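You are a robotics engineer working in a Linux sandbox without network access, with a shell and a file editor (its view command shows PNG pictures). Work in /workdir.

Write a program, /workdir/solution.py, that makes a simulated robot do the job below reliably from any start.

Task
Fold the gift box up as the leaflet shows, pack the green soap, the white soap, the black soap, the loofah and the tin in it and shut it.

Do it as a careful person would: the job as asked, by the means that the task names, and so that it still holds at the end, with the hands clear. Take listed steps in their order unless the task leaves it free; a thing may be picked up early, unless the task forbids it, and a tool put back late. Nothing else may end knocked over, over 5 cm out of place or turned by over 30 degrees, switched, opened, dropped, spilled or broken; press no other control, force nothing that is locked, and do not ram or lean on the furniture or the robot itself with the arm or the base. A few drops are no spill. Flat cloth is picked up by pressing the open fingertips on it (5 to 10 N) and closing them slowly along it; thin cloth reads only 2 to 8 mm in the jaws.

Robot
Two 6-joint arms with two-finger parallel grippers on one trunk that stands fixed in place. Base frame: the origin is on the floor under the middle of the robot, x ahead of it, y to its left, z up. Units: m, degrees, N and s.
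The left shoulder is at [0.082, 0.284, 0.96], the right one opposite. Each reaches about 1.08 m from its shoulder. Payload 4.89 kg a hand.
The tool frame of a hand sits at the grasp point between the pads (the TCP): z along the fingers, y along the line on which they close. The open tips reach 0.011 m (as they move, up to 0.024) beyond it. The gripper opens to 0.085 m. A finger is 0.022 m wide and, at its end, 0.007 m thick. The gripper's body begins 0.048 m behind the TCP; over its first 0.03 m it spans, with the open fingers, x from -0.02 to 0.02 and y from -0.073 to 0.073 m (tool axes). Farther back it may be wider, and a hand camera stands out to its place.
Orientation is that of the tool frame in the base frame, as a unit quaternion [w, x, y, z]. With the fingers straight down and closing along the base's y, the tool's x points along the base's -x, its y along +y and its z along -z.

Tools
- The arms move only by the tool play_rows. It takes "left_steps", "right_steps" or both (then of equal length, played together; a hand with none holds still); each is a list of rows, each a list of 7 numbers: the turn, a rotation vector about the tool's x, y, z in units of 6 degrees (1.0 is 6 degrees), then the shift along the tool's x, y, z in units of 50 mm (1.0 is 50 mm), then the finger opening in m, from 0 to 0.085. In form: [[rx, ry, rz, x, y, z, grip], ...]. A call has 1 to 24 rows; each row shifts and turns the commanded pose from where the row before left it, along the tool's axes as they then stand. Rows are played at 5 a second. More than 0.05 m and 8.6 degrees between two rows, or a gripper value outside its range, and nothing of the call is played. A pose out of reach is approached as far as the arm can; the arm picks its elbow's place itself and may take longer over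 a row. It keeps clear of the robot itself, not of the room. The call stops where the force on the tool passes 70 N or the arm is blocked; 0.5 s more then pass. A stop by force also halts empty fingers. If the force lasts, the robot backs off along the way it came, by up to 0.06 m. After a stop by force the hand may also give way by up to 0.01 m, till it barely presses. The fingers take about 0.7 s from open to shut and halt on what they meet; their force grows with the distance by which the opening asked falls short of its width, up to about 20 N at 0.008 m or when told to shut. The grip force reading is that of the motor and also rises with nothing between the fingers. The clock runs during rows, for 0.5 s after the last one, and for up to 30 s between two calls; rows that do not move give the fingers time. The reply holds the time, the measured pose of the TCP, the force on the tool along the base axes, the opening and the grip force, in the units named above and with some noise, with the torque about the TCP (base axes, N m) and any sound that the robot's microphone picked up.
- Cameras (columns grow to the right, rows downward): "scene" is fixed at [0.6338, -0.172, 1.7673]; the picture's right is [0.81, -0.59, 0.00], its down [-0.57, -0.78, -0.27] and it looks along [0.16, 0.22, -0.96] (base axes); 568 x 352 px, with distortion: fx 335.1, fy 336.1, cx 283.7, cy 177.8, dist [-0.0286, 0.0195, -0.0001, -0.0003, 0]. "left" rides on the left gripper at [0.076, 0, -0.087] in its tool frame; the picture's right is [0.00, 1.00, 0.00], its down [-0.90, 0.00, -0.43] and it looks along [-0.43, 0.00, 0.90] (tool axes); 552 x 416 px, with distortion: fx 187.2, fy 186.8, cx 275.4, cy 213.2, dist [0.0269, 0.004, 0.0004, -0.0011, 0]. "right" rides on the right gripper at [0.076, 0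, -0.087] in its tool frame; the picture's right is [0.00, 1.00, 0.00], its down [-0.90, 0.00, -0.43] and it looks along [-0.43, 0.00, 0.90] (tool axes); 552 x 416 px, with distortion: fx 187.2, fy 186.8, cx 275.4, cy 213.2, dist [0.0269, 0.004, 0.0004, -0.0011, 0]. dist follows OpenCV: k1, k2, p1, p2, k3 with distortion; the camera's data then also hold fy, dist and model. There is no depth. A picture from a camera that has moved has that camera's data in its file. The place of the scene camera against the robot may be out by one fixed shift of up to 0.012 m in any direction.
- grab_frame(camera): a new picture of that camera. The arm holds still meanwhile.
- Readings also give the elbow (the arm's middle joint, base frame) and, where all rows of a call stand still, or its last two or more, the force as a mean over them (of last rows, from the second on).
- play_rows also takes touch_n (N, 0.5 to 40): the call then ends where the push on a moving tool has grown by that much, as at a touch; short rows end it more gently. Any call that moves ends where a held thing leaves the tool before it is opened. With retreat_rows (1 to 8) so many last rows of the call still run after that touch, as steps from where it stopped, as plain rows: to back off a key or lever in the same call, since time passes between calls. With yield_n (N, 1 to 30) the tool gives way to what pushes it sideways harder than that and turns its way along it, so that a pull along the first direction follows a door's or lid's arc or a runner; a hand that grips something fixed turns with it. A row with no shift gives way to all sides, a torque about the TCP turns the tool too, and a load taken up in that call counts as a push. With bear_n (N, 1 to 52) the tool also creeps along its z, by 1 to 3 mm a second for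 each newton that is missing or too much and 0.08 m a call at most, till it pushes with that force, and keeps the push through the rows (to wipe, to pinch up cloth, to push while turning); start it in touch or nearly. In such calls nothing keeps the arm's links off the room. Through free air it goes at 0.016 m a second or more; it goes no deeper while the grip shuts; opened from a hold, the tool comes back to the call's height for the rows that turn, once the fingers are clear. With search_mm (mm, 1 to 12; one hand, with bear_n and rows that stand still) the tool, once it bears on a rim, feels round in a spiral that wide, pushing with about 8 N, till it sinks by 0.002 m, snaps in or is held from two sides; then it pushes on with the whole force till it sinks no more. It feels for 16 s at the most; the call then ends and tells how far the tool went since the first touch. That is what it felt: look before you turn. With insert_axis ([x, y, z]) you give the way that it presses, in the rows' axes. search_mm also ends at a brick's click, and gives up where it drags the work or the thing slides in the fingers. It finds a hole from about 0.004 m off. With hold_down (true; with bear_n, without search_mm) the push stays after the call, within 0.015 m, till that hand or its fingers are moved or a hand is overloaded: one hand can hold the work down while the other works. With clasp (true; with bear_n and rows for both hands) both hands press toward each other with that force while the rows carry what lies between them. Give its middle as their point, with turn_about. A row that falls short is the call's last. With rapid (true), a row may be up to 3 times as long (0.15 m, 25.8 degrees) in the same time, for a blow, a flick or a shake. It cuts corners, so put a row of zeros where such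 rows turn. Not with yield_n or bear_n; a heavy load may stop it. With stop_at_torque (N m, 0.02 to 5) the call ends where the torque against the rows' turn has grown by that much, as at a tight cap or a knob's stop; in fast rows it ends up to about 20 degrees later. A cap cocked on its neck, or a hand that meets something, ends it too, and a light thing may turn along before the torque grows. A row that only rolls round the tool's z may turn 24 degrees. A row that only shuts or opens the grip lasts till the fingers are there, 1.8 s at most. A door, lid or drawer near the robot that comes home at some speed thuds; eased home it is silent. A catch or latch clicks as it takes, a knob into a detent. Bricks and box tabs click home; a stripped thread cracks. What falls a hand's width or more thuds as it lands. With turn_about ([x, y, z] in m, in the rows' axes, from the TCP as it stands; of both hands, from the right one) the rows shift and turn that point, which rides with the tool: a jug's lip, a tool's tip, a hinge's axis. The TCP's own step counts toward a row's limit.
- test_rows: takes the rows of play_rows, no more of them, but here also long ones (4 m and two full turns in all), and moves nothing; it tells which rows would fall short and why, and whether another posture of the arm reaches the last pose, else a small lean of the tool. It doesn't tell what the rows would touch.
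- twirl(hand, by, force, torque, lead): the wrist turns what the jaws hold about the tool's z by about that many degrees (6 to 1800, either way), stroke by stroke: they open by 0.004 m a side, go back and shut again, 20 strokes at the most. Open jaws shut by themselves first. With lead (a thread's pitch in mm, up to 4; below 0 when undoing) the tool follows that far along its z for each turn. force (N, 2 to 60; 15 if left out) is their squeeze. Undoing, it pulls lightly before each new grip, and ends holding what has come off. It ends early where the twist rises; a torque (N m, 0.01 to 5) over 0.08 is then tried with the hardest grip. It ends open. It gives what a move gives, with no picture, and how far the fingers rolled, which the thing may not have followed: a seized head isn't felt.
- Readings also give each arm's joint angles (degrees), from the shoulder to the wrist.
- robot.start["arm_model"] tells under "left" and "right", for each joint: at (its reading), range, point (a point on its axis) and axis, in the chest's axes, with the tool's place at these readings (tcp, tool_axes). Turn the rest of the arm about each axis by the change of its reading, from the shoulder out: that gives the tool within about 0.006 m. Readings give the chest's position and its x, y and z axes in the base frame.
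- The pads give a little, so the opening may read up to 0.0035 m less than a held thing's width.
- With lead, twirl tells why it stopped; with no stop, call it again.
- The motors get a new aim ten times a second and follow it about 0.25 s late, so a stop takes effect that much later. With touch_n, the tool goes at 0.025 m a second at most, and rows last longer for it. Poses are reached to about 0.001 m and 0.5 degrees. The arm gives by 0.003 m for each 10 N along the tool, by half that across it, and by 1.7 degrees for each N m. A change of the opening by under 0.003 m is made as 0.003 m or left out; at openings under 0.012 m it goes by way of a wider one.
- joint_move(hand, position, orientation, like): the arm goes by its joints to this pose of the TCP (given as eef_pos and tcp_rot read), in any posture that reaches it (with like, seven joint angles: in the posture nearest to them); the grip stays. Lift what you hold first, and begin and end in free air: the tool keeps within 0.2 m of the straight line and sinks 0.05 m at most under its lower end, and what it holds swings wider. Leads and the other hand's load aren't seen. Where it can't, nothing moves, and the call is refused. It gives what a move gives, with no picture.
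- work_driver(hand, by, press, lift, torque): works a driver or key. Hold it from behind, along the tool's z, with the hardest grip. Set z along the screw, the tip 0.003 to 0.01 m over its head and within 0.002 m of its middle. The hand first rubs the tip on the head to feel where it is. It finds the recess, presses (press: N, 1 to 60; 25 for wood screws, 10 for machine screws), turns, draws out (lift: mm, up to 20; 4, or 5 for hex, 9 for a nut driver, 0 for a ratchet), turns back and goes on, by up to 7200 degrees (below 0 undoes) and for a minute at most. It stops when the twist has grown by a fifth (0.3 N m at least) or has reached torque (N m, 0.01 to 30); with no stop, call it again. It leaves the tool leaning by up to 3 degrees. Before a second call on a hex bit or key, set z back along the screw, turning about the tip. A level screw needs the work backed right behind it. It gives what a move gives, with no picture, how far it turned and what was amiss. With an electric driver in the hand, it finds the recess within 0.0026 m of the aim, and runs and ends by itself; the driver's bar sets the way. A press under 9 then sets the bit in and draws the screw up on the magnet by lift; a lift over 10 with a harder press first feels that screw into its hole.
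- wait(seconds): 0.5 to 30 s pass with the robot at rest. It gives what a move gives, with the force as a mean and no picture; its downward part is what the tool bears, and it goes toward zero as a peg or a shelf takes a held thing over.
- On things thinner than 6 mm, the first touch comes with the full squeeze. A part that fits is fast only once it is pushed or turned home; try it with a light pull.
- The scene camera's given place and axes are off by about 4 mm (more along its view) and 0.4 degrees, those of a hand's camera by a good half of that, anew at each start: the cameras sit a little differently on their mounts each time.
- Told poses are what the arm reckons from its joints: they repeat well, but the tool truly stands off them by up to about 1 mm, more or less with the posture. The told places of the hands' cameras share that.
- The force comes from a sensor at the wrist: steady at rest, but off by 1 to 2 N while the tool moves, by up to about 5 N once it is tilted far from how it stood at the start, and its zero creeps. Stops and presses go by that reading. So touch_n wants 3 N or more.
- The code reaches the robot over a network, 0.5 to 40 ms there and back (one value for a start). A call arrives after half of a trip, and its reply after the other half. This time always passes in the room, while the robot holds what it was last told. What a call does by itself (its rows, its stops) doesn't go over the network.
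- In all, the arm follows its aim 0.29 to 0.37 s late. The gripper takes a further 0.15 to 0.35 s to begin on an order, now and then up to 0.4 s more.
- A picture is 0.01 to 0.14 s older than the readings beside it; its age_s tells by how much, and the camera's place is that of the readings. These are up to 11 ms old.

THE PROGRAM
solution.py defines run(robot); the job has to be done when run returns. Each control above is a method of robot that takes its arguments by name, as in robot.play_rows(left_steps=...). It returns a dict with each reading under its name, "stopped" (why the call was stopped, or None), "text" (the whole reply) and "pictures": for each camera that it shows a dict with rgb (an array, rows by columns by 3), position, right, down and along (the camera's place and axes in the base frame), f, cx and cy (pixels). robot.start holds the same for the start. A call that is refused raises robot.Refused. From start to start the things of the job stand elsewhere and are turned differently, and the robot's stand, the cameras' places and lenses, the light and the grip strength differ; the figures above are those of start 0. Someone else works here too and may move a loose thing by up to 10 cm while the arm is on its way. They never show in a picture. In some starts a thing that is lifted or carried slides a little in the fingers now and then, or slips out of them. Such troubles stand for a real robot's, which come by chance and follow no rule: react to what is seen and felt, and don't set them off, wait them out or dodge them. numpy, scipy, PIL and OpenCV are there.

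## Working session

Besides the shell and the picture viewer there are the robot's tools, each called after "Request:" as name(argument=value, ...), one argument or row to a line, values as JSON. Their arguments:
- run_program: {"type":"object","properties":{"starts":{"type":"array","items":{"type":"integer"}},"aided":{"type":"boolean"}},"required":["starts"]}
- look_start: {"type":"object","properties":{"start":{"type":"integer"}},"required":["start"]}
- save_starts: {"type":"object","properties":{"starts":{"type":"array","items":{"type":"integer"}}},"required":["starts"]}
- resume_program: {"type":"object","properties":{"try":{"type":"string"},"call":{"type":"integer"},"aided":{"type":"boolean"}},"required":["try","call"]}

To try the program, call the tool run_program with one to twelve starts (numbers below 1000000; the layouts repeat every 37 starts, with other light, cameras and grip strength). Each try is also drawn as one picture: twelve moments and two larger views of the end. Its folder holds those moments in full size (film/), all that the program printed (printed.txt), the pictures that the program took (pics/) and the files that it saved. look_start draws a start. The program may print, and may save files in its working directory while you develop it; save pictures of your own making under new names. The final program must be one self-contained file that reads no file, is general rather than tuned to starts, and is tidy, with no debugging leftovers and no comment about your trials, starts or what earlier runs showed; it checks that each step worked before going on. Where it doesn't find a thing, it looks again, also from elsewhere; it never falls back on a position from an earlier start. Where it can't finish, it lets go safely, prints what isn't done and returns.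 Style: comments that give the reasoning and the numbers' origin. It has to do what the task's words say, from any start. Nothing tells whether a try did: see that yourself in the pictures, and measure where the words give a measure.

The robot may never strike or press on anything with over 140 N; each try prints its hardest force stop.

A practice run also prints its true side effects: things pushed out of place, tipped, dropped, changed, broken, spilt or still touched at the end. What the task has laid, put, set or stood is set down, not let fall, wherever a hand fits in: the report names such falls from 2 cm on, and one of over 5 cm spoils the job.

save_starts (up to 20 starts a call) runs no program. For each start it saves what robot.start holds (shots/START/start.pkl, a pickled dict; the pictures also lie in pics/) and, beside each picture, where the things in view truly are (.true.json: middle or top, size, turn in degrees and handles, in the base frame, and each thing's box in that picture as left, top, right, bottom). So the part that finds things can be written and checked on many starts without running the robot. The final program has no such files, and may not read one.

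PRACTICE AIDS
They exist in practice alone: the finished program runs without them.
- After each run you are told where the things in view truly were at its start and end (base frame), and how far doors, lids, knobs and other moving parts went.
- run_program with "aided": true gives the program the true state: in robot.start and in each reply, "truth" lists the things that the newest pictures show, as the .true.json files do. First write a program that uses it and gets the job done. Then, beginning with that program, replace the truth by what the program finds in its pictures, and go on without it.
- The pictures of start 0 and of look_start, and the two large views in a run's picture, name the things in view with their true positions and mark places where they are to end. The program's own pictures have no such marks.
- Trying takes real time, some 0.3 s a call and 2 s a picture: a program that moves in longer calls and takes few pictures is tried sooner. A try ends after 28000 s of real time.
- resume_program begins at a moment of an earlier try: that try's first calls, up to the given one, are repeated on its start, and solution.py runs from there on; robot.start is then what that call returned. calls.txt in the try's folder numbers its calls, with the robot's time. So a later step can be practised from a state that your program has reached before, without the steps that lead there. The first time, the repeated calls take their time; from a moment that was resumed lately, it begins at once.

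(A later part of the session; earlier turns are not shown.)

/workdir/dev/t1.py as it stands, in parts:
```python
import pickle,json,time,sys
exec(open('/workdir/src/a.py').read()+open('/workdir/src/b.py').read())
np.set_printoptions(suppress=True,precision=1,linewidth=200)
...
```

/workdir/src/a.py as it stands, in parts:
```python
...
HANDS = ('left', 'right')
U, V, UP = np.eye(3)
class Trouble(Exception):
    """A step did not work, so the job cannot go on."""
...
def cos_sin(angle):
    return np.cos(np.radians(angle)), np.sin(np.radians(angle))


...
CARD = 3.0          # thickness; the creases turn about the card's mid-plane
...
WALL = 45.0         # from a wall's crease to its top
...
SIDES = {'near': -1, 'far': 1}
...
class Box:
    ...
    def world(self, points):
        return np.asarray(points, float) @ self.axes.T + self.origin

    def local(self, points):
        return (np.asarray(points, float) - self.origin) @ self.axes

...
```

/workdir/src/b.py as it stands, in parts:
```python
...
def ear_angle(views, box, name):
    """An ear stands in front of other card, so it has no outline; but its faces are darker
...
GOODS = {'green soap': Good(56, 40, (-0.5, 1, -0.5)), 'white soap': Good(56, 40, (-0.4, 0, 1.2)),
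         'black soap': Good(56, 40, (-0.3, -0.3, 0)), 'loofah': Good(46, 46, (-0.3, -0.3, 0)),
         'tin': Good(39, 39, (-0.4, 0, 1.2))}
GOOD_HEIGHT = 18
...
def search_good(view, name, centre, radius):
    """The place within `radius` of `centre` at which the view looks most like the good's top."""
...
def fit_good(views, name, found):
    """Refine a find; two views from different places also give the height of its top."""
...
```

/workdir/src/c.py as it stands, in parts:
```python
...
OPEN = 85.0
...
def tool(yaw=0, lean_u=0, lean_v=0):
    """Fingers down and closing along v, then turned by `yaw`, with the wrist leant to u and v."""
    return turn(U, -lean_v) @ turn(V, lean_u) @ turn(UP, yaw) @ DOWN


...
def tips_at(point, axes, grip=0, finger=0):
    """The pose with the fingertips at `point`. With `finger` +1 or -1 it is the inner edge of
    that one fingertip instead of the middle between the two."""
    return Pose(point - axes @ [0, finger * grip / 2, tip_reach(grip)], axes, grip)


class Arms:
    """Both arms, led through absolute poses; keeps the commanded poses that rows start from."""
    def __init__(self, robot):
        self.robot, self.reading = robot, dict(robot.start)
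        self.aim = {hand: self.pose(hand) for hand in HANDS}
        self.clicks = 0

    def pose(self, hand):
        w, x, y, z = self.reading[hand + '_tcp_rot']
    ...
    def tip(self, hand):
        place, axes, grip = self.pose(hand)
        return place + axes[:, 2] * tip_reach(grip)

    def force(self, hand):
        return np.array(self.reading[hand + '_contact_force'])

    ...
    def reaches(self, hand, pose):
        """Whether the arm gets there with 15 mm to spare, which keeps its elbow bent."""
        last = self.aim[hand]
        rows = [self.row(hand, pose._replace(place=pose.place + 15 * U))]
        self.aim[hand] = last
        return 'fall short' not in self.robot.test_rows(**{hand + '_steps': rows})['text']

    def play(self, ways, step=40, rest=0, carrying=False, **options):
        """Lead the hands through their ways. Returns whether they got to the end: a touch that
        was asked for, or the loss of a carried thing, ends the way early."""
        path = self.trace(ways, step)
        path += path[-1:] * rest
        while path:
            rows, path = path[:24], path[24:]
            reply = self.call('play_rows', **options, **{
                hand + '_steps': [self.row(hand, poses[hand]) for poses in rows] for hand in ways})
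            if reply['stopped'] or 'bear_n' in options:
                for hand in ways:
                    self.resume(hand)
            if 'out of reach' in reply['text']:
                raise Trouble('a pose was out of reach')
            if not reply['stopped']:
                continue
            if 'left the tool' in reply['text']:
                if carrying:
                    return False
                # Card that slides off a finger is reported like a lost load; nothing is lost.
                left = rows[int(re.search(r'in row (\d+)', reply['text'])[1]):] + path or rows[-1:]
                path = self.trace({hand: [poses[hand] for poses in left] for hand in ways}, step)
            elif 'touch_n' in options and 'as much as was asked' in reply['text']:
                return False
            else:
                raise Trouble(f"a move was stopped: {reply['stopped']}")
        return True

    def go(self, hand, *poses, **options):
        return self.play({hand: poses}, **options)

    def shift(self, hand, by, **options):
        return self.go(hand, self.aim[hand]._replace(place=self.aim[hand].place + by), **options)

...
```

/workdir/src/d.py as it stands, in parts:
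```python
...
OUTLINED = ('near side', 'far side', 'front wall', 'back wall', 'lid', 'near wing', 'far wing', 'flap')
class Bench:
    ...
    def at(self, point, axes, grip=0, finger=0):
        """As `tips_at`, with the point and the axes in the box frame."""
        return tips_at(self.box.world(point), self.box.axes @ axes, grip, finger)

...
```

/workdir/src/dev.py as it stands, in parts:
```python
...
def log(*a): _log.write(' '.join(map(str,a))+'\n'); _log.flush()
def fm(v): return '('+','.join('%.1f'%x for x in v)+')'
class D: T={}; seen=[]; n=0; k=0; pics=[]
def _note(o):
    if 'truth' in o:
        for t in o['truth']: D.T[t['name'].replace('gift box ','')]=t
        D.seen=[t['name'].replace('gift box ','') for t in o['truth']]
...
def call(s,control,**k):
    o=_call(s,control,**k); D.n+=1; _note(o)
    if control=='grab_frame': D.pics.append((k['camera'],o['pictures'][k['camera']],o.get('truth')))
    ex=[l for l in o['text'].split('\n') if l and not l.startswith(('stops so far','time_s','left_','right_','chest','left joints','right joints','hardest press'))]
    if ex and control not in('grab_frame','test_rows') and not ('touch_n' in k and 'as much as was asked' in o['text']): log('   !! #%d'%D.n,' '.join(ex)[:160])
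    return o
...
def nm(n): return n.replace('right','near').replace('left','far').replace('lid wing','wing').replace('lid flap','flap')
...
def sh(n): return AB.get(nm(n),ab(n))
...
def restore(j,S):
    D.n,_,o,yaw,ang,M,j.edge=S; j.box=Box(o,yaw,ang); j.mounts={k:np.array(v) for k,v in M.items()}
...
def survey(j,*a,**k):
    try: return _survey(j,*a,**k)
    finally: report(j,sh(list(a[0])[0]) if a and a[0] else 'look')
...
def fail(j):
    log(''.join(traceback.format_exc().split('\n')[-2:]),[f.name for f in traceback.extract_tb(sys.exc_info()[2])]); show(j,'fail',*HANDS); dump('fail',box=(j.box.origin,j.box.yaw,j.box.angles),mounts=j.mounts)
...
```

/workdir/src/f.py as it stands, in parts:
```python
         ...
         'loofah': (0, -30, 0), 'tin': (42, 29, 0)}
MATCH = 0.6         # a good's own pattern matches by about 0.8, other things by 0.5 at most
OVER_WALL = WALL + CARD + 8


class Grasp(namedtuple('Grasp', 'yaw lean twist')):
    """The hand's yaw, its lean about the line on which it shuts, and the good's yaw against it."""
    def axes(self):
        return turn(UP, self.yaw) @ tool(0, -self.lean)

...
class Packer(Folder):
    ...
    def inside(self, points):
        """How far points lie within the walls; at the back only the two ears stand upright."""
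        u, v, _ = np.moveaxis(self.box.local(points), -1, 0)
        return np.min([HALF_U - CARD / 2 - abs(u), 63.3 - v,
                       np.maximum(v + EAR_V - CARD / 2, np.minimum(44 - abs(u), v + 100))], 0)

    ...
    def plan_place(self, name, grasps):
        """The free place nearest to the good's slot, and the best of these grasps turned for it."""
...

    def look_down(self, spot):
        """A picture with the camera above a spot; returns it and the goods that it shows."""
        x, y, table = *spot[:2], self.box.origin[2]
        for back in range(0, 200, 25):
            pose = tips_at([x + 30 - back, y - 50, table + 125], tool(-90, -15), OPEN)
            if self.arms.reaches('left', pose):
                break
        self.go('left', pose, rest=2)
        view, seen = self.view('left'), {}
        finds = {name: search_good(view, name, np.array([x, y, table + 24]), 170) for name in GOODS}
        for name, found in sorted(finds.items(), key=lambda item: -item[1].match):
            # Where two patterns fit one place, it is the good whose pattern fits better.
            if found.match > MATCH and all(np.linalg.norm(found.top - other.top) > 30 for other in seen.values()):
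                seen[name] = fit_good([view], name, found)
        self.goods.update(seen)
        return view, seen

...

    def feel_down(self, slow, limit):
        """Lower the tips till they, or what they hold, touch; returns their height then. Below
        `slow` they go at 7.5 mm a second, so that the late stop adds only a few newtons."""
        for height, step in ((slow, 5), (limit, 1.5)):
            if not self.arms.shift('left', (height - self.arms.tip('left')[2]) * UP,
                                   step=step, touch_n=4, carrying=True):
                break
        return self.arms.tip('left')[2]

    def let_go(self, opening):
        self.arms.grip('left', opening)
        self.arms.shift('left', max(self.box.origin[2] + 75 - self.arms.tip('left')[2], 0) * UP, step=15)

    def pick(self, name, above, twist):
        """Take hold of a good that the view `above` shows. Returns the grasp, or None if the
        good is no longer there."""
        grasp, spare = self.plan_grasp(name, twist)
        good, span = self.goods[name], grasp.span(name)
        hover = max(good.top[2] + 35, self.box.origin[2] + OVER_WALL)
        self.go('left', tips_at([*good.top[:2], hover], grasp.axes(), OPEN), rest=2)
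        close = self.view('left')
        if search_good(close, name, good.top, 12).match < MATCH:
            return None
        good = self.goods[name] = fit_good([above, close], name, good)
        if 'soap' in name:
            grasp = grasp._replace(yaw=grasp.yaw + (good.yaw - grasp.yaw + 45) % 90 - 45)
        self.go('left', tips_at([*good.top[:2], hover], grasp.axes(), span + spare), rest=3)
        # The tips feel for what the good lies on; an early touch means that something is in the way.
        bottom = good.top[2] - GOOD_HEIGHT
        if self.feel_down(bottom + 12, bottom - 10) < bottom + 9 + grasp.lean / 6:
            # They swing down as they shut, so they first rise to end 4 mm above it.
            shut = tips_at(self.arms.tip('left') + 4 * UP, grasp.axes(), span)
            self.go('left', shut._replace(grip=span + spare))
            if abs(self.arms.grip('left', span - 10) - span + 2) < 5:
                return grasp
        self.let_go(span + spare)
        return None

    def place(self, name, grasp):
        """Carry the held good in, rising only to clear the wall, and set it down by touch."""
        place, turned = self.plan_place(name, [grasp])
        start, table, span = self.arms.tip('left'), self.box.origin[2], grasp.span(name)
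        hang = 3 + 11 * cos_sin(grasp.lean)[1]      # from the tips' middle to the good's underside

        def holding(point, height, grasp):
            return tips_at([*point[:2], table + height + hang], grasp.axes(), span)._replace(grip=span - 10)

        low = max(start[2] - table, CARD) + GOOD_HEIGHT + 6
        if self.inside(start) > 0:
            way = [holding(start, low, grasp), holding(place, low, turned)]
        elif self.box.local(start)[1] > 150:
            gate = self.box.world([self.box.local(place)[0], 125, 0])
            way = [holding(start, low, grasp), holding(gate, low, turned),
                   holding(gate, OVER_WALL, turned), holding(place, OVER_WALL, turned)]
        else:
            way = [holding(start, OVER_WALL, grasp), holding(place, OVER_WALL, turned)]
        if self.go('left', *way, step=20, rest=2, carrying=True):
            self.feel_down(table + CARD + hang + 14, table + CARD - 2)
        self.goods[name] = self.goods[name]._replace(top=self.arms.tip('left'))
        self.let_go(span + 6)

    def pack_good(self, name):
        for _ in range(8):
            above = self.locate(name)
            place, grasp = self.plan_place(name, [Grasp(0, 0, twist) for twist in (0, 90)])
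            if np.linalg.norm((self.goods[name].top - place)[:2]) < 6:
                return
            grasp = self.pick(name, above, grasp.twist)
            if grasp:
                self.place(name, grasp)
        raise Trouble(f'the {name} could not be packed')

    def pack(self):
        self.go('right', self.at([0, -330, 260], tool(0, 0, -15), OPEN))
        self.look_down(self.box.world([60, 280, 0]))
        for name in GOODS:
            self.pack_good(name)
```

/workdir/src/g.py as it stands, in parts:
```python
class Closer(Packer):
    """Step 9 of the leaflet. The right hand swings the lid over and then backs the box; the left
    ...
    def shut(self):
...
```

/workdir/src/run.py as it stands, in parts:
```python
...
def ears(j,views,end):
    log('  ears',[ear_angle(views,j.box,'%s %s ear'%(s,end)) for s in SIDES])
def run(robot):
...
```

```bash
cd /workdir && python3 - <<'EOF'
def sub(f,a,b,n=1):
    s=open(f).read(); assert a in s,(f,a); open(f,'w').write(s.replace(a,b,n))
sub('src/c.py',"self.robot.test_rows(**{hand + '_steps': rows})['text']","self.call('test_rows', **{hand + '_steps': rows})['text']")
open('src/b.py','a').write('''

def find_good(view, name, centre, radius):
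    """The good near `centre`, or None: its own pattern matches by 0.7 to 0.9, others' by less."""
    found = search_good(view, name, centre, radius)
    found = fit_good([view], name, found) if found.match > 0.4 else found
    return found if found.match > 0.65 else None
''')
s=open('src/f.py').read()
s=s.replace("MATCH = 0.6         # a good's own pattern matches by about 0.8, other things by 0.5 at most\nOVER_WALL = WALL + CARD + 8\n",
"OVER_WALL = WALL + CARD + 11    # a good may slide down in the fingers by most of that margin\nGATE_V = 112        # where a good rises before the front wall\n")
i=s.index('    def look_down('); k=s.index('    def feel_down(')
s=s[:i]+'''    def look_down(self, spot, height=125):
        """A picture with the camera above a spot, or as near as the arm gets; returns it and
        the goods that it shows."""
        x, y, table = *spot[:2], self.box.origin[2]
        for back in range(0, 200, 25):
            pose = tips_at([x - back / 2, y - 70, table + height], tool(-90, -min(back / 2, 25)), OPEN)
            if self.arms.reaches('left', pose):
                break
        self.go('left', pose, rest=2)
        view, seen = self.view('left'), {}
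        for name in GOODS:
            found = find_good(view, name, np.array([x, y, table + 23]), height + 25)
            # The round goods' plainer patterns may also fit a soap, so the soaps come first.
            if found and all(np.linalg.norm(found.top - other.top) > 30 for other in seen.values()):
                seen[name] = found
        self.goods.update(seen)
        return view, seen

    def locate(self, name):
        """Look where the good was last seen, then in the box and over the rest of the table."""
        spots = [(self.goods[name].top, 125)] if name in self.goods else []
        spots += [(self.box.world([u, v, 0]), height) for height in (190, 125) for u, v in (
            (60, 280), (0, 0), (30, 140), (-40, 300), (60, 420), (170, 170))]
        for spot, height in spots:
            view, seen = self.look_down(spot, height)
            if name in seen and (height > 125 or np.linalg.norm((seen[name].top - spot)[:2]) > 40):
                view, seen = self.look_down(seen[name].top)
            if name in seen:
                return view
        raise Trouble(f'the {name} was not found')

'''+s[k:]
s=s.replace("        if search_good(close, name, good.top, 12).match < MATCH:\n","        if not find_good(close, name, good.top, 12):\n")
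s=s.replace('''            if abs(self.arms.grip('left', span - 10) - span + 2) < 5:
                return grasp
''','''            width = self.arms.grip('left', span - 10)
            if width < span + 4 and (width > span - 6 or name == 'loofah'):     # which squashes
                return grasp
''')
i=s.index('    def place(')
s=s[:i]+'''    def place(self, name, grasp):
        """Carry the held good in, rising only to clear the wall, and set it down by touch.
        Returns whether it was set down in the box."""
        place, turned = self.plan_place(name, [grasp])
        start, table, span = self.arms.tip('left'), self.box.origin[2], grasp.span(name)
        hang = 3 + 11 * cos_sin(grasp.lean)[1]      # from the tips' middle to the good's underside
        gate = self.box.world([self.box.local(place)[0], GATE_V, 0])

        def carry_over(*stations):
            return self.go('left', *(tips_at([*point[:2], table + height + hang], how.axes(), span)._replace(
                grip=span - 10) for point, height, how in stations), step=30, rest=2, carrying=True)

        low = start[2] - table + GOOD_HEIGHT + 6
        if self.inside(start) > 0:
            held = carry_over((start, low, grasp), (place, low, turned))
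        elif self.box.local(start)[1] > GATE_V + 40:
            held = carry_over((start, low, grasp), (gate + 15 * V, low + 5, turned),
                              (gate, OVER_WALL, turned), (place, OVER_WALL, turned))
        else:
            held = carry_over((start, OVER_WALL, grasp), (place, OVER_WALL, turned))
        floor = table + CARD + hang
        landed = held and self.feel_down(floor + 14, floor - 5) < floor + 10
        if held and not landed and self.arms.holding:
            # It has shifted in the fingers and met something, so it is taken afresh off the table.
            if carry_over((place, OVER_WALL + 5, turned), (gate, OVER_WALL + 5, turned)):
                self.feel_down(floor + 14, table)
        self.goods[name] = self.goods[name]._replace(top=self.arms.tip('left'))
        landed = landed and self.arms.holding
        self.let_go(span + 6)
        return landed

    def stand_aside(self):
        self.go('right', self.at([0, -340, 260], tool(0, 0, -15), OPEN))

    def pack_good(self, name):
        landed = False
        for _ in range(8):
            above = self.locate(name)
            place, grasp = self.plan_place(name, [Grasp(0, 0, twist) for twist in (0, 90)])
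            if landed and np.linalg.norm((self.goods[name].top - place)[:2]) < 8:
                return
            grasp = self.pick(name, above, grasp.twist)
            landed = grasp and self.place(name, grasp)
            if not landed:
                self.survey()       # whatever went wrong may have pushed the box
                self.stand_aside()
        raise Trouble(f'the {name} could not be packed')

    def pack(self):
        self.stand_aside()
        self.look_down(self.box.world([60, 280, 0]), 190)
        for name in GOODS:
            self.pack_good(name)
'''
open('src/f.py','w').write(s)
sub('src/c.py','''            if 'left the tool' in reply['text']:
                if carrying:
                    return False
''','''            if 'left the tool' in reply['text']:
                if self.holding:
                    self.holding = False
                    return False
''')
sub('src/c.py','rest=0, carrying=False, **options','rest=0, **options')
sub('src/c.py','        self.clicks = 0\n','        self.clicks = 0\n        self.holding = False    # whether the left hand carries a good\n')
sub('src/f.py',', carrying=True','',9)
sub('src/f.py','''            if not self.arms.shift('left', (height - self.arms.tip('left')[2]) * UP,
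                                   step=step, touch_n=4):''','''            if not self.arms.shift('left', (height - self.arms.tip('left')[2]) * UP, step=step, touch_n=4):''')
sub('src/f.py','''     # which squashes
                return grasp''','''     # which squashes
                self.arms.holding = True
                return grasp''')
sub('src/f.py','''    def let_go(self, opening):
''','''    def let_go(self, opening):
        self.arms.holding = False
''')
sub('src/dev.py',"log('  ears'","log('  ears'") if 0 else 0
sub('src/run.py',"[ear_angle(views,j.box,'%s %s ear'%(s,end)) for s in SIDES]","[int(ear_angle(views,j.box,'%s %s ear'%(s,end))) for s in SIDES]")
sub('src/run.py','FROM=11','FROM=10')
EOF
./B 050_start6 167 && tail -3 src/run.py
```

```text
                if 'ears' in f.__name__: ears(j,v,f.__name__.split('_')[1])
    except Trouble: fail(j)
FROM=10
```

Request:
resume_program(
  try="050_start6",
  call=167,
  aided=true,
)

```text
start 6: the program ran to its end; ended at 621 s after 136 calls; force stops 0; side effects: none; picture: runs/051_start6/film.png
truly, at the start (base frame, m): gift box middle [0.797, -0.005, 0.741], turned 174.0 degrees; green soap middle [0.755, 0.24, 0.758], turned -84.0 degrees; gift box inside top [0.796, -0.007, 0.743], turned 174.0 degrees; white soap middle [0.843, 0.243, 0.758], turned -95.0 degrees; black soap middle [0.931, 0.247, 0.758], turned -83.0 degrees; loofah middle [0.89, 0.328, 0.758], turned -88.0 degrees; tin middle [0.79, 0.324, 0.758], turned -88.0 degrees; gift box right lid wing middle [0.667, -0.178, 0.741], turned to 0.0 degrees (shut 90.0, open 0.0); gift box right back ear middle [0.668, -0.085, 0.741], turned to 0.0 degrees (shut 90.0, open 0.0); gift box right front ear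 middle [0.689, 0.104, 0.741], turned to -0.0 degrees (shut 90.0, open 0.0); gift box right side middle [0.678, 0.008, 0.741], turned to 0.0 degrees (shut 90.0, open 0.0); gift box lid middle [0.776, -0.187, 0.741], turned to 0.0 degrees (shut 90.0, open 0.0); gift box back wall middle [0.786, -0.099, 0.741], turned to -0.0 degrees (shut 90.0, open 0.0); gift box lid flap middle [0.766, -0.271, 0.741], turned to 0.0 degrees (shut 90.0, open 0.0)
truly, at the end (base frame, m): gift box middle [0.742, 0.032, 0.741], turned -178.0 degrees; green soap middle [0.692, 0.002, 0.752], turned -87.0 degrees; gift box inside top [0.742, 0.03, 0.743], turned -178.0 degrees; white soap middle [0.791, 0.006, 0.752], turned -89.0 degrees; black soap middle [0.706, 0.058, 0.752], turned -177.0 degrees; loofah middle [0.74, 0.0, 0.752], turned -85.0 degrees; tin middle [0.782, 0.062, 0.752], turned -176.0 degrees; gift box lid flap middle [0.746, -0.079, 0.916], turned to 66.8 degrees (shut 90.0, open 0.0); gift box wall top middle [0.739, 0.1, 0.787], turned to 89.7 degrees (shut 90.0, open 0.0); gift box front wall middle [0.739, 0.104, 0.764], turned to 89.3 degrees (shut 90.0, open 0.0); gift box inner wall middle [0.739, 0.097, 0.764], turned to 89.4 degrees (shut 90.0, open 0.0); gift box lid middle [0.746, -0.082, 0.841], turned to 29.9 degrees (shut 90.0, open 0.0); gift box right front ear middle [0.672, 0.098, 0.764], turned to 89.6 degrees (shut 90.0, open 0.0); gift box left lid wing middle [0.838, -0.062, 0.847], turned to 87.5 degrees (shut 90.0, open 0.0); gift box right lid wing middle [0.653, -0.069, 0.847], turned to 87.6 degrees (shut 90.0, open 0.0); goods board middle [0.842, 0.281, 0.744], turned -88.0 degrees
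truly, parts that move: gift box right lid wing turns from 90 (shut) to 0 (open) degrees: 0 at the start, 0 to 149 on the way, 87.6 at the end; gift box right back ear turns from 90 (shut) to 0 (open) degrees: 0 at the start, -59.6 to 154.1 on the way, 89.3 at the end; gift box right front ear turns from 90 (shut) to 0 (open) degrees: -0 at the start, -59.6 to 154.2 on the way, 89.6 at the end; gift box right side turns from 90 (shut) to 0 (open) degrees: 0 at the start, 0 to 154.8 on the way, 90.3 at the end; gift box lid turns from 90 (shut) to 0 (open) degrees: 0 at the start, -0.5 to 60.5 on the way, 29.9 at the end; gift box back wall turns from 90 (shut) to 0 (open) degrees: -0 at the start, -0 to 91.1 on the way, 49.9 at the end; gift box lid flap turns from 90 (shut) to 0 (open) degrees: 0 at the start, -22.7 to 114.3 on the way, 66.8 at the end; gift box front wall turns from 90 (shut) to 0 (open) degrees: -0 at the start, -0 to 90.6 on the way, 89.3 at the end
```

```bash
cd /workdir; ./L | grep -v "grip l" | cut -c1-200; ./M -2 film/11
```

```text
== 051_start6
locate #174 t=393 green true=(14.1,232.2,27.5) y-83 tilt0 err=(0.2,0.2,-4.5) m=0.79
  felt (14.2,232.8,9.2)
  pick (-84.1,0.0,0.0) green true=(14.1,232.2,27.5) y-83 tilt0 err=(0.2,-0.0,-3.0) m=0.77 w=40.0 (14.0,233.0,12.1)
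  felt (-49.3,-26.2,6.1)
locate #190 t=420 green true=(-49.5,-26.4,21.5) y-89 tilt0 err=(0.2,0.2,1.5) m=0.77
locate #193 t=424 white true=(102.0,236.0,27.5) y-94 tilt0 err=(0.2,0.5,-4.5) m=0.88
  felt (102.4,236.5,9.2)
  pick (-94.9,0.0,0.0) white true=(103.0,236.1,27.5) y-94 tilt0 err=(-1.2,0.3,-2.3) m=0.81 w=40.0 (102.6,236.4,12.1)
  felt (49.1,-26.3,5.9)
locate #209 t=451 white true=(48.5,-26.5,21.5) y-90 tilt0 err=(0.1,0.8,1.5) m=0.88
locate #213 t=456 black true=(190.0,240.9,27.5) y-82 tilt0 err=(0.3,-0.1,-4.5) m=0.90
  felt (189.1,241.7,8.9)
  pick (6.9,0.0,90.0) black true=(190.0,240.9,27.5) y-83 tilt0 err=(-0.1,0.3,-2.8) m=0.87 w=56.0 (188.7,242.0,10.7)
  felt (-33.1,29.8,4.8)
locate #229 t=486 black true=(-33.0,27.8,21.5) y180 tilt0 err=(0.2,3.0,1.5) m=0.67
locate #232 t=490 loofa true=(148.2,321.5,27.5) y-87 tilt0 err=(-0.1,0.3,-4.5) m=0.85
  felt (148.8,321.4,9.2)
  pick (0.0,0.0,0.0) loofa true=(148.2,320.5,27.5) y-86 tilt0 err=(0.2,1.5,-0.7) m=0.82 w=37.1 (148.9,321.5,12.1)
  felt (-1.3,-29.7,5.7)
locate #248 t=522 loofa true=(-2.4,-31.0,21.5) y-87 tilt0 err=(0.7,0.5,1.5) m=0.84
locate #251 t=527 tin true=(48.3,316.5,27.5) y-87 tilt0 err=(0.1,-0.2,-4.5) m=0.82
  felt (48.9,316.7,9.1)
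  pick (0.0,0.0,0.0) tin true=(48.3,316.5,27.5) y-87 tilt0 err=(-0.2,-0.0,-4.0) m=0.78 w=38.7 (48.6,316.8,12.3)
  felt (41.4,29.5,6.3)
locate #267 t=557 tin true=(42.0,29.5,21.5) y-177 tilt0 err=(-0.1,-0.3,1.5) m=0.90
look #270 t=562 box=(739.0,8.2) -0.5 err=(-1.0,-0.0) -0.5 sh=0.96 FS=93 NS=92 FW=88/89 BW=40 LID=1/-0 NWG=89/88 FWG=90/88 FL=69/66
BW #303 t=620 box=(741.4,31.4) 1.9 err=(-0.7,-0.3) -0.5 sh=0.58 FS=93 NS=91 FW=88/89 BW=99 LID=79/30 NWG=89/88 FWG=90/88 FL=91/67
['348_left.png', '349_right.png', '11_621s.png']
```

View /workdir/pics/a.png

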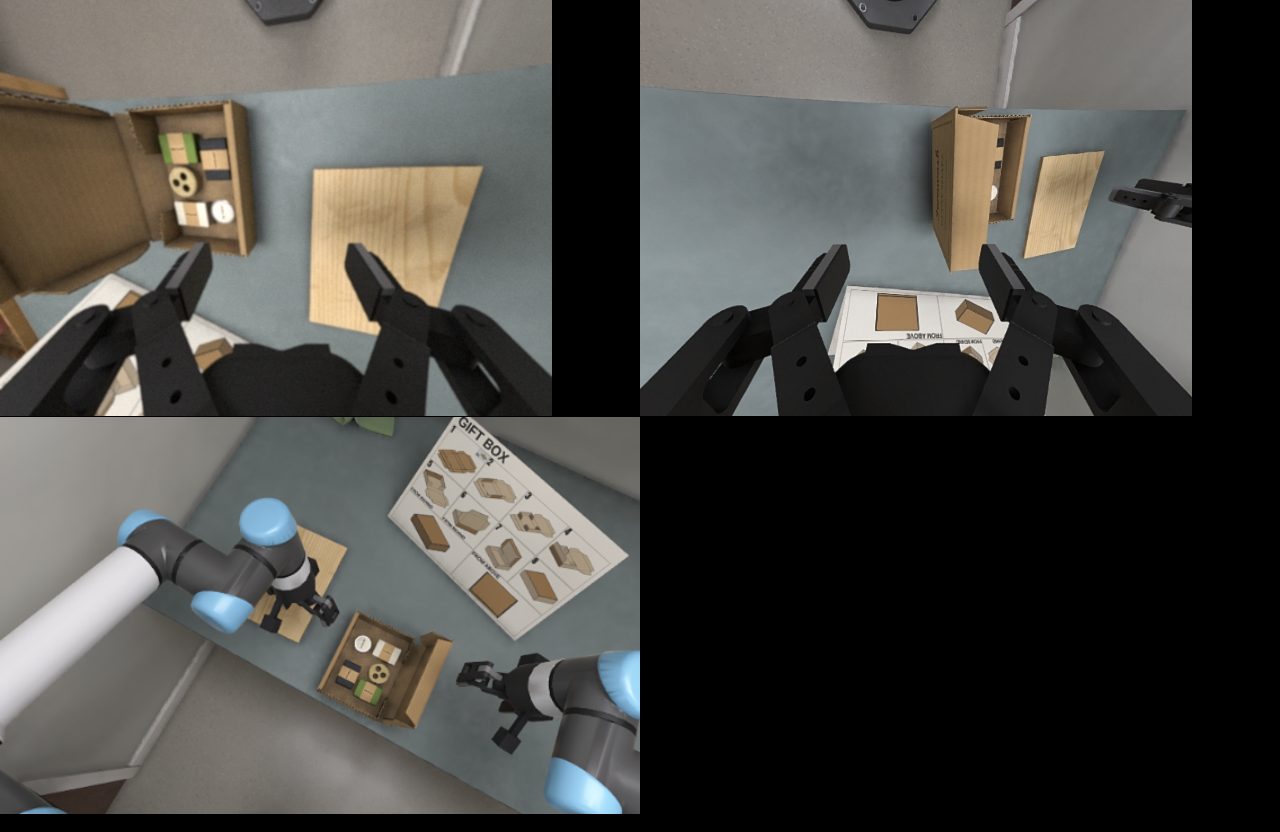

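```bash
cd /workdir; ls runs | tail -3; sed -n '268,303p' runs/051_start6/calls.txt | tr '\n' ';'; ls runs/051_start6/film; cat src/g.py | sed -n '24,60p'; grep -n -A8 "^def hold\|^def pinfw\|def pin" dev/st.py dev/lib0.py | head -50; tail -12 runs/041_start0/solution.py
```

```text
050_start7
050_start9
051_start6
268 562.5 s play_rows;269 562.6 s grab_frame;270 562.6 s grab_frame;271 565.5 s play_rows;272 567.9 s play_rows;273 571.1 s play_rows;274 574.0 s play_rows;275 576.1 s play_rows;276 577.6 s play_rows;277 578.7 s play_rows;278 580.3 s play_rows;279 582.0 s play_rows;280 585.2 s play_rows;281 586.2 s play_rows;282 587.3 s play_rows;283 588.4 s play_rows;284 589.5 s play_rows;285 590.5 s play_rows;286 591.4 s play_rows;287 592.5 s play_rows;288 593.6 s play_rows;289 594.8 s play_rows;290 595.7 s play_rows;291 596.6 s play_rows;292 597.5 s play_rows;293 598.5 s play_rows;294 607.0 s wait;295 608.3 s play_rows;296 609.2 s play_rows;297 610.8 s play_rows;298 612.9 s play_rows;299 612.9 s grab_frame;300 613.0 s grab_frame;301 620.4 s play_rows;302 620.5 s grab_frame;303 620.5 s grab_frame;00_0s.png
01_26s.png
02_53s.png
03_89s.png
04_117s.png
05_155s.png
06_201s.png
07_252s.png
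08_319s.png
09_420s.png
10_522s.png
11_621s.png

    def shut(self):
        wall = self.box.angles['back wall']
        self.hold_front_wall()
        self.go('right', self.on_lid(wall, 0, 190, 25), rest=3)
        # The back wall comes upright first, so that the wings come down inside the sides.
        self.go('right', self.on_lid(wall, 0, gap=15), *(self.on_lid(angle, 1) for angle in np.linspace(wall, 86, 5)),
                self.on_lid(88, 15), self.on_lid(88, 30))
        self.go('right', *(self.on_lid(89, angle, 95) for angle in (36, 42, 52, 62)), step=15)
        self.unpin('left', (0, 6, 12))
        self.arms.shift('left', self.box.axes @ [0, 30, 0], rest=1)
        self.go('left', self.at([0, 115, 100], tool(0, -5, 40), 28), self.on_flap(29, 66, 35, 25))
        self.go('left', self.on_flap(29, 66, 35, 3), self.on_flap(26, 68, 35), step=10)
        self.go('right', self.on_lid(89, 62, 85, 20), *(self.on_back(z, gap) for z, gap in (
            (110, 5), (60, 12), (38, 12), (38, 0))), rest=1)
        # Bent past square, the flap's edge passes 6 mm inside the front wall.
        for stage in ((24, 80, 38), (21, 95, 42), (18, 107, 45), (14, 107, 45), (11, 105, 45)):
            self.go('left', self.on_flap(*stage), step=8)
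        for stage in ((10.5, 40), (9.5, 30), (7, 18), (4, 6), (1, 0), (0, -2), (-1, -2), (-2, -2)):
            self.go('left', self.on_top(*stage), step=8)
        self.arms.wait(8)
        self.go('left', self.on_top(0, 0, 5), step=4)
        self.go('right', self.on_back(38, 15))
        self.arms.play({'left': [self.on_top(0, 0, 50)], 'right': [self.on_back(80, 40)]}, step=15)
dev/st.py:1:def pin(b,h,q,R,force=30):
dev/st.py-2-    b.go(h,b.at([*q,80],R),b.at([*q,16],R),b.at([*q,5],R),rest=1)
dev/st.py-3-    ax=[float(x) for x in b.cmd[h][1].T@[0,0,-1.]]
dev/st.py-4-    b.play({h:[b.cmd[h]+(None,)]},rest=7,bear_n=force,hold_down=True,insert_axis=ax); b.show('pin',h)
dev/st.py-5-def unpin(b,h,up=.07):
dev/st.py-6-    b.sync(h); b.shift(h,[0,0,up],rest=3,step=.02); b.sync(h)
dev/st.py-7-def look(b): b.grab('scene'); b.grab('right'); b.grab('left'); fitframe(b)
dev/st.py-8-def drag(b,C,a):
dev/st.py-9-    QL,QR=(-10,90),(-10,-170); RL,RR=tool(0,-15,10),tool(0,-15,-10)
--
dev/st.py:114:def pin_top(b,lean=40,u=0,force=30):
dev/st.py-115-    h='left'; R=tool(0,-5,lean)
dev/st.py-116-    b.go(h,b.at([u,75,100],R),b.at([u,67,62],R),b.at([u,66.5,51],R),rest=1)
dev/st.py-117-    ax=[float(x) for x in b.cmd[h][1].T@[0,0,-1.]]
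dev/st.py-118-    b.play({h:[b.cmd[h]+(None,)]},rest=7,bear_n=force,hold_down=True,insert_axis=ax); b.show('pin',h)
dev/st.py-119-def flap1(b,top=115,bw=44,lid=0):
dev/st.py-120-    h='right'; H,S,N=lidframe(bw,lid)
dev/st.py-121-    def W(a,g,back=0):
dev/st.py-122-        c,n=cs(a); r=c*S+n*N
    h='right'; R=tool(0,-5,-25); K=lambda z,gap:peg(b,R,[0,-71.6,z],[0,-1,0],gap)
    b.go(h,P(89,62,85,20),K(110,5),K(60,12),K(38,12),K(38,0),rest=1); b.grab(h); b.show('back',h)
    h='left'
    for d,f,lam in ((24,80,38),(21,95,42),(18,107,45),(14,107,45),(11,105,45)):
        b.go(h,F(d,f,lam),step=.008); b.grab(h); b.show('f%d'%f,h,'right')
    for d,lam in ((10.5,40),(9.5,30),(7,18),(4,6),(1,0),(0,-2),(-1,-2),(-2,-2)):
        b.go(h,T(d,lam),step=.008); b.grab(h); b.grab('right'); b.show('d%.0f'%d,h,'right')
    b.wait(8); b.show('dwell',h); b.go(h,T(0,0,gap=5),step=.004);  b.grab(h); b.show('off',h,'right')
    b.go('right',K(38,15)); b.grab(h); b.show('off',h,'right'); b.go(h,T(0,0,gap=50),step=.01); look(b); b.show('end'); b.wait(30); look(b); b.show('end')
def run(robot):
    b=Rig(robot); look(b)
    shut(b)
```

```bash
cd /workdir && cat >> src/dev.py <<'EOF'
def trace(j):
    inner=Arms.call
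    def call(s,control,**k):
        o=inner(s,control,**k)
        if control in('play_rows','wait') and D.trace:
            T={}
            for c in HANDS:
                r=inner(s,'grab_frame',camera=c); T.update({t['name'].replace('gift box ',''):t for t in r['truth']})
            g=T.get('gift box'); hs=[h for h in HANDS if h+'_steps' in k]
            log('  #%d'%D.n,*['%s %s F%s'%(h[0],fm(j.tip(h)),fm(s.force(h)@j.box.axes)) for h in hs],g and 'box %s %.0f t%.0f'%(fm(j.box.local(1000*np.array(g['centre']))),(g['yaw']-j.box.yaw+90)%180-90,g['tilt']),
                ' '.join('%s=%.0f'%(sh(n),T[n]['now']) for n in T if nm(n) in OUTLINED and (nm(n) in('back wall','lid','flap') or abs(T[n]['now']-89)>2.5)))
        return o
    Arms.call=call; D.trace=True
EOF
cp src/run.py dev/run_all.py; cat > src/run.py <<'EOF'
STATE=None
def run(robot):
    j=Closer(robot); _note(robot.start); restore(j,STATE); trace(j)
    try: j.shut(); D.trace=False; j.survey({'back wall':88,'lid':92,'flap':87})
    except Trouble: fail(j)
EOF
./B 051 270
```

```text
(no output)
```

Request:
resume_program(
  try="051_start6",
  call=270,
  aided=true,
)

```text
start 6: the program ran to its end; ended at 623 s after 87 calls; force stops 0; side effects: none; picture: runs/052_start6/film.png
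truly, at the start (base frame, m): gift box middle [0.797, -0.005, 0.741], turned 174.0 degrees; green soap middle [0.755, 0.24, 0.758], turned -84.0 degrees; gift box inside top [0.796, -0.007, 0.743], turned 174.0 degrees; white soap middle [0.843, 0.243, 0.758], turned -95.0 degrees; black soap middle [0.931, 0.247, 0.758], turned -83.0 degrees; loofah middle [0.89, 0.328, 0.758], turned -88.0 degrees; tin middle [0.79, 0.324, 0.758], turned -88.0 degrees; gift box right lid wing middle [0.667, -0.178, 0.741], turned to 0.0 degrees (shut 90.0, open 0.0); gift box right back ear middle [0.668, -0.085, 0.741], turned to 0.0 degrees (shut 90.0, open 0.0); gift box right front ear middle [0.689, 0.104, 0.741], turned to -0.0 degrees (shut 90.0, open 0.0); gift box right side middle [0.678, 0.008, 0.741], turned to 0.0 degrees (shut 90.0, open 0.0); gift box lid middle [0.776, -0.187, 0.741], turned to 0.0 degrees (shut 90.0, open 0.0); gift box back wall middle [0.786, -0.099, 0.741], turned to -0.0 degrees (shut 90.0, open 0.0); gift box lid flap middle [0.766, -0.271, 0.741], turned to 0.0 degrees (shut 90.0, open 0.0)
truly, at the end (base frame, m): gift box middle [0.741, 0.031, 0.741], turned 180.0 degrees; green soap middle [0.691, 0.004, 0.752], turned -90.0 degrees; gift box inside top [0.741, 0.029, 0.743], turned 180.0 degrees; white soap middle [0.789, 0.004, 0.752], turned -91.0 degrees; black soap middle [0.707, 0.059, 0.752], turned -179.0 degrees; loofah middle [0.738, 0.0, 0.752], turned -87.0 degrees; tin middle [0.783, 0.06, 0.752], turned -178.0 degrees; gift box lid flap middle [0.741, -0.076, 0.917], turned to 66.9 degrees (shut 90.0, open 0.0); gift box wall top middle [0.741, 0.099, 0.787], turned to 89.7 degrees (shut 90.0, open 0.0); gift box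 front wall middle [0.741, 0.103, 0.764], turned to 89.3 degrees (shut 90.0, open 0.0); gift box inner wall middle [0.741, 0.096, 0.764], turned to 89.4 degrees (shut 90.0, open 0.0); gift box lid middle [0.741, -0.081, 0.841], turned to 31.5 degrees (shut 90.0, open 0.0); gift box right front ear middle [0.674, 0.099, 0.764], turned to 89.6 degrees (shut 90.0, open 0.0); gift box left lid wing middle [0.834, -0.065, 0.847], turned to 87.5 degrees (shut 90.0, open 0.0); gift box right lid wing middle [0.648, -0.064, 0.847], turned to 87.6 degrees (shut 90.0, open 0.0); goods board middle [0.842, 0.281, 0.744], turned -88.0 degrees
truly, parts that move: gift box right lid wing turns from 90 (shut) to 0 (open) degrees: 0 at the start, 0 to 88 on the way, 87.6 at the end; gift box right back ear turns from 90 (shut) to 0 (open) degrees: 0 at the start, 0 to 90.1 on the way, 88.8 at the end; gift box right front ear turns from 90 (shut) to 0 (open) degrees: -0 at the start, -0 to 89.6 on the way, 89.6 at the end; gift box right side turns from 90 (shut) to 0 (open) degrees: 0 at the start, 0 to 90.3 on the way, 90.3 at the end; gift box lid turns from 90 (shut) to 0 (open) degrees: 0 at the start, -0.5 to 60.7 on the way, 31.5 at the end; gift box back wall turns from 90 (shut) to 0 (open) degrees: -0 at the start, -0 to 90.6 on the way, 49.4 at the end; gift box lid flap turns from 90 (shut) to 0 (open) degrees: 0 at the start, 0 to 115.3 on the way, 66.9 at the end; gift box wall top turns from 90 (shut) to 0 (open) degrees: 89.7 at the start, 89.7 to 89.7 on the way, 89.7 at the end
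```

```bash
cd /workdir; ./L | cut -c1-200 | head -22
```

```text
== 052_start6
  #273 l (0.1,67.1,52.3) F(-1.4,1.7,3.9) box (1.0,-0.1,1.5) 1 t0 FL=66
  #276 l (0.2,67.1,50.2) F(-7.2,1.7,30.1) box (1.0,-0.1,1.5) 1 t0 FL=66
  #279 r (0.4,-272.6,127.5) F(-1.7,-1.1,3.5) box (1.0,-0.1,1.5) 1 t0 FL=66 LID=-0
  #282 r (0.2,-29.4,138.2) F(-1.4,-2.8,2.7) box (1.0,-0.1,2.5) 1 t0 FL=66 LID=25 BW=91
  #285 r (0.5,9.4,94.4) F(-1.1,-1.3,3.8) box (1.0,-0.1,1.5) 1 t0 LID=59 FL=66 BW=91
  #288 l (0.2,71.1,51.7) F(0.3,-2.4,6.6) box (1.0,3.9,2.5) 1 t0 LID=58 FL=66 BW=90
  #291 l (0.5,101.5,51.8) F(-0.5,-2.1,5.9) box (0.7,34.9,2.5) -0 t0 LID=48 FL=66 BW=88
  #294 l (-0.2,67.4,125.3) F(-0.4,2.2,0.6) box (1.6,43.9,1.5) 2 t0 FL=90 LID=44 BW=86
  #297 l (1.0,56.4,101.5) F(-0.7,9.2,7.7) box (1.6,43.9,1.5) 2 t0 FL=115 LID=61 BW=75
  #300 r (4.0,-78.4,35.6) F(-1.7,-3.2,4.2) box (1.9,10.9,1.5) 1 t0 BW=78 FL=109 LID=53
  #303 l (0.0,52.4,90.0) F(-0.1,1.2,-0.7) box (1.9,15.9,1.5) 1 t0 BW=72 LID=33 FL=79
  #306 l (-0.2,50.1,81.1) F(-0.5,1.5,-0.7) box (1.8,22.9,1.5) 1 t0 BW=64 LID=33
  #309 l (-0.2,47.1,73.1) F(-0.1,1.4,-1.1) box (1.8,22.9,1.5) 1 t0 BW=64 LID=33
  #312 l (0.0,48.8,64.3) F(-0.6,1.3,-1.3) box (1.8,22.9,1.5) 1 t0 BW=64 LID=33
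  #315 l (0.6,50.0,57.4) F(-0.2,1.0,-0.8) box (1.8,22.9,1.5) 1 t0 BW=64 LID=33
  #318 l (0.3,49.8,56.4) F(-0.1,1.1,-0.8) box (1.8,22.9,1.5) 1 t0 BW=64 LID=34
  #321 l (-0.1,51.6,56.1) F(0.1,0.6,-1.2) box (1.8,22.9,1.5) 1 t0 BW=64 LID=34
  #324 l (0.0,54.0,54.5) F(0.2,0.9,-0.8) box (1.8,22.9,1.5) 1 t0 BW=63 LID=34
  #327 l (-0.6,54.4,51.2) F(-0.1,0.8,-0.6) box (1.8,22.9,1.5) 1 t0 BW=63 LID=34
  #330 l (0.3,55.0,47.4) F(0.2,1.1,-0.6) box (1.8,22.9,1.5) 1 t0 BW=63 LID=35
  #333 l (-0.1,55.7,44.6) F(0.2,0.9,-0.4) box (1.8,22.9,1.5) 1 t0 BW=63 LID=35
```

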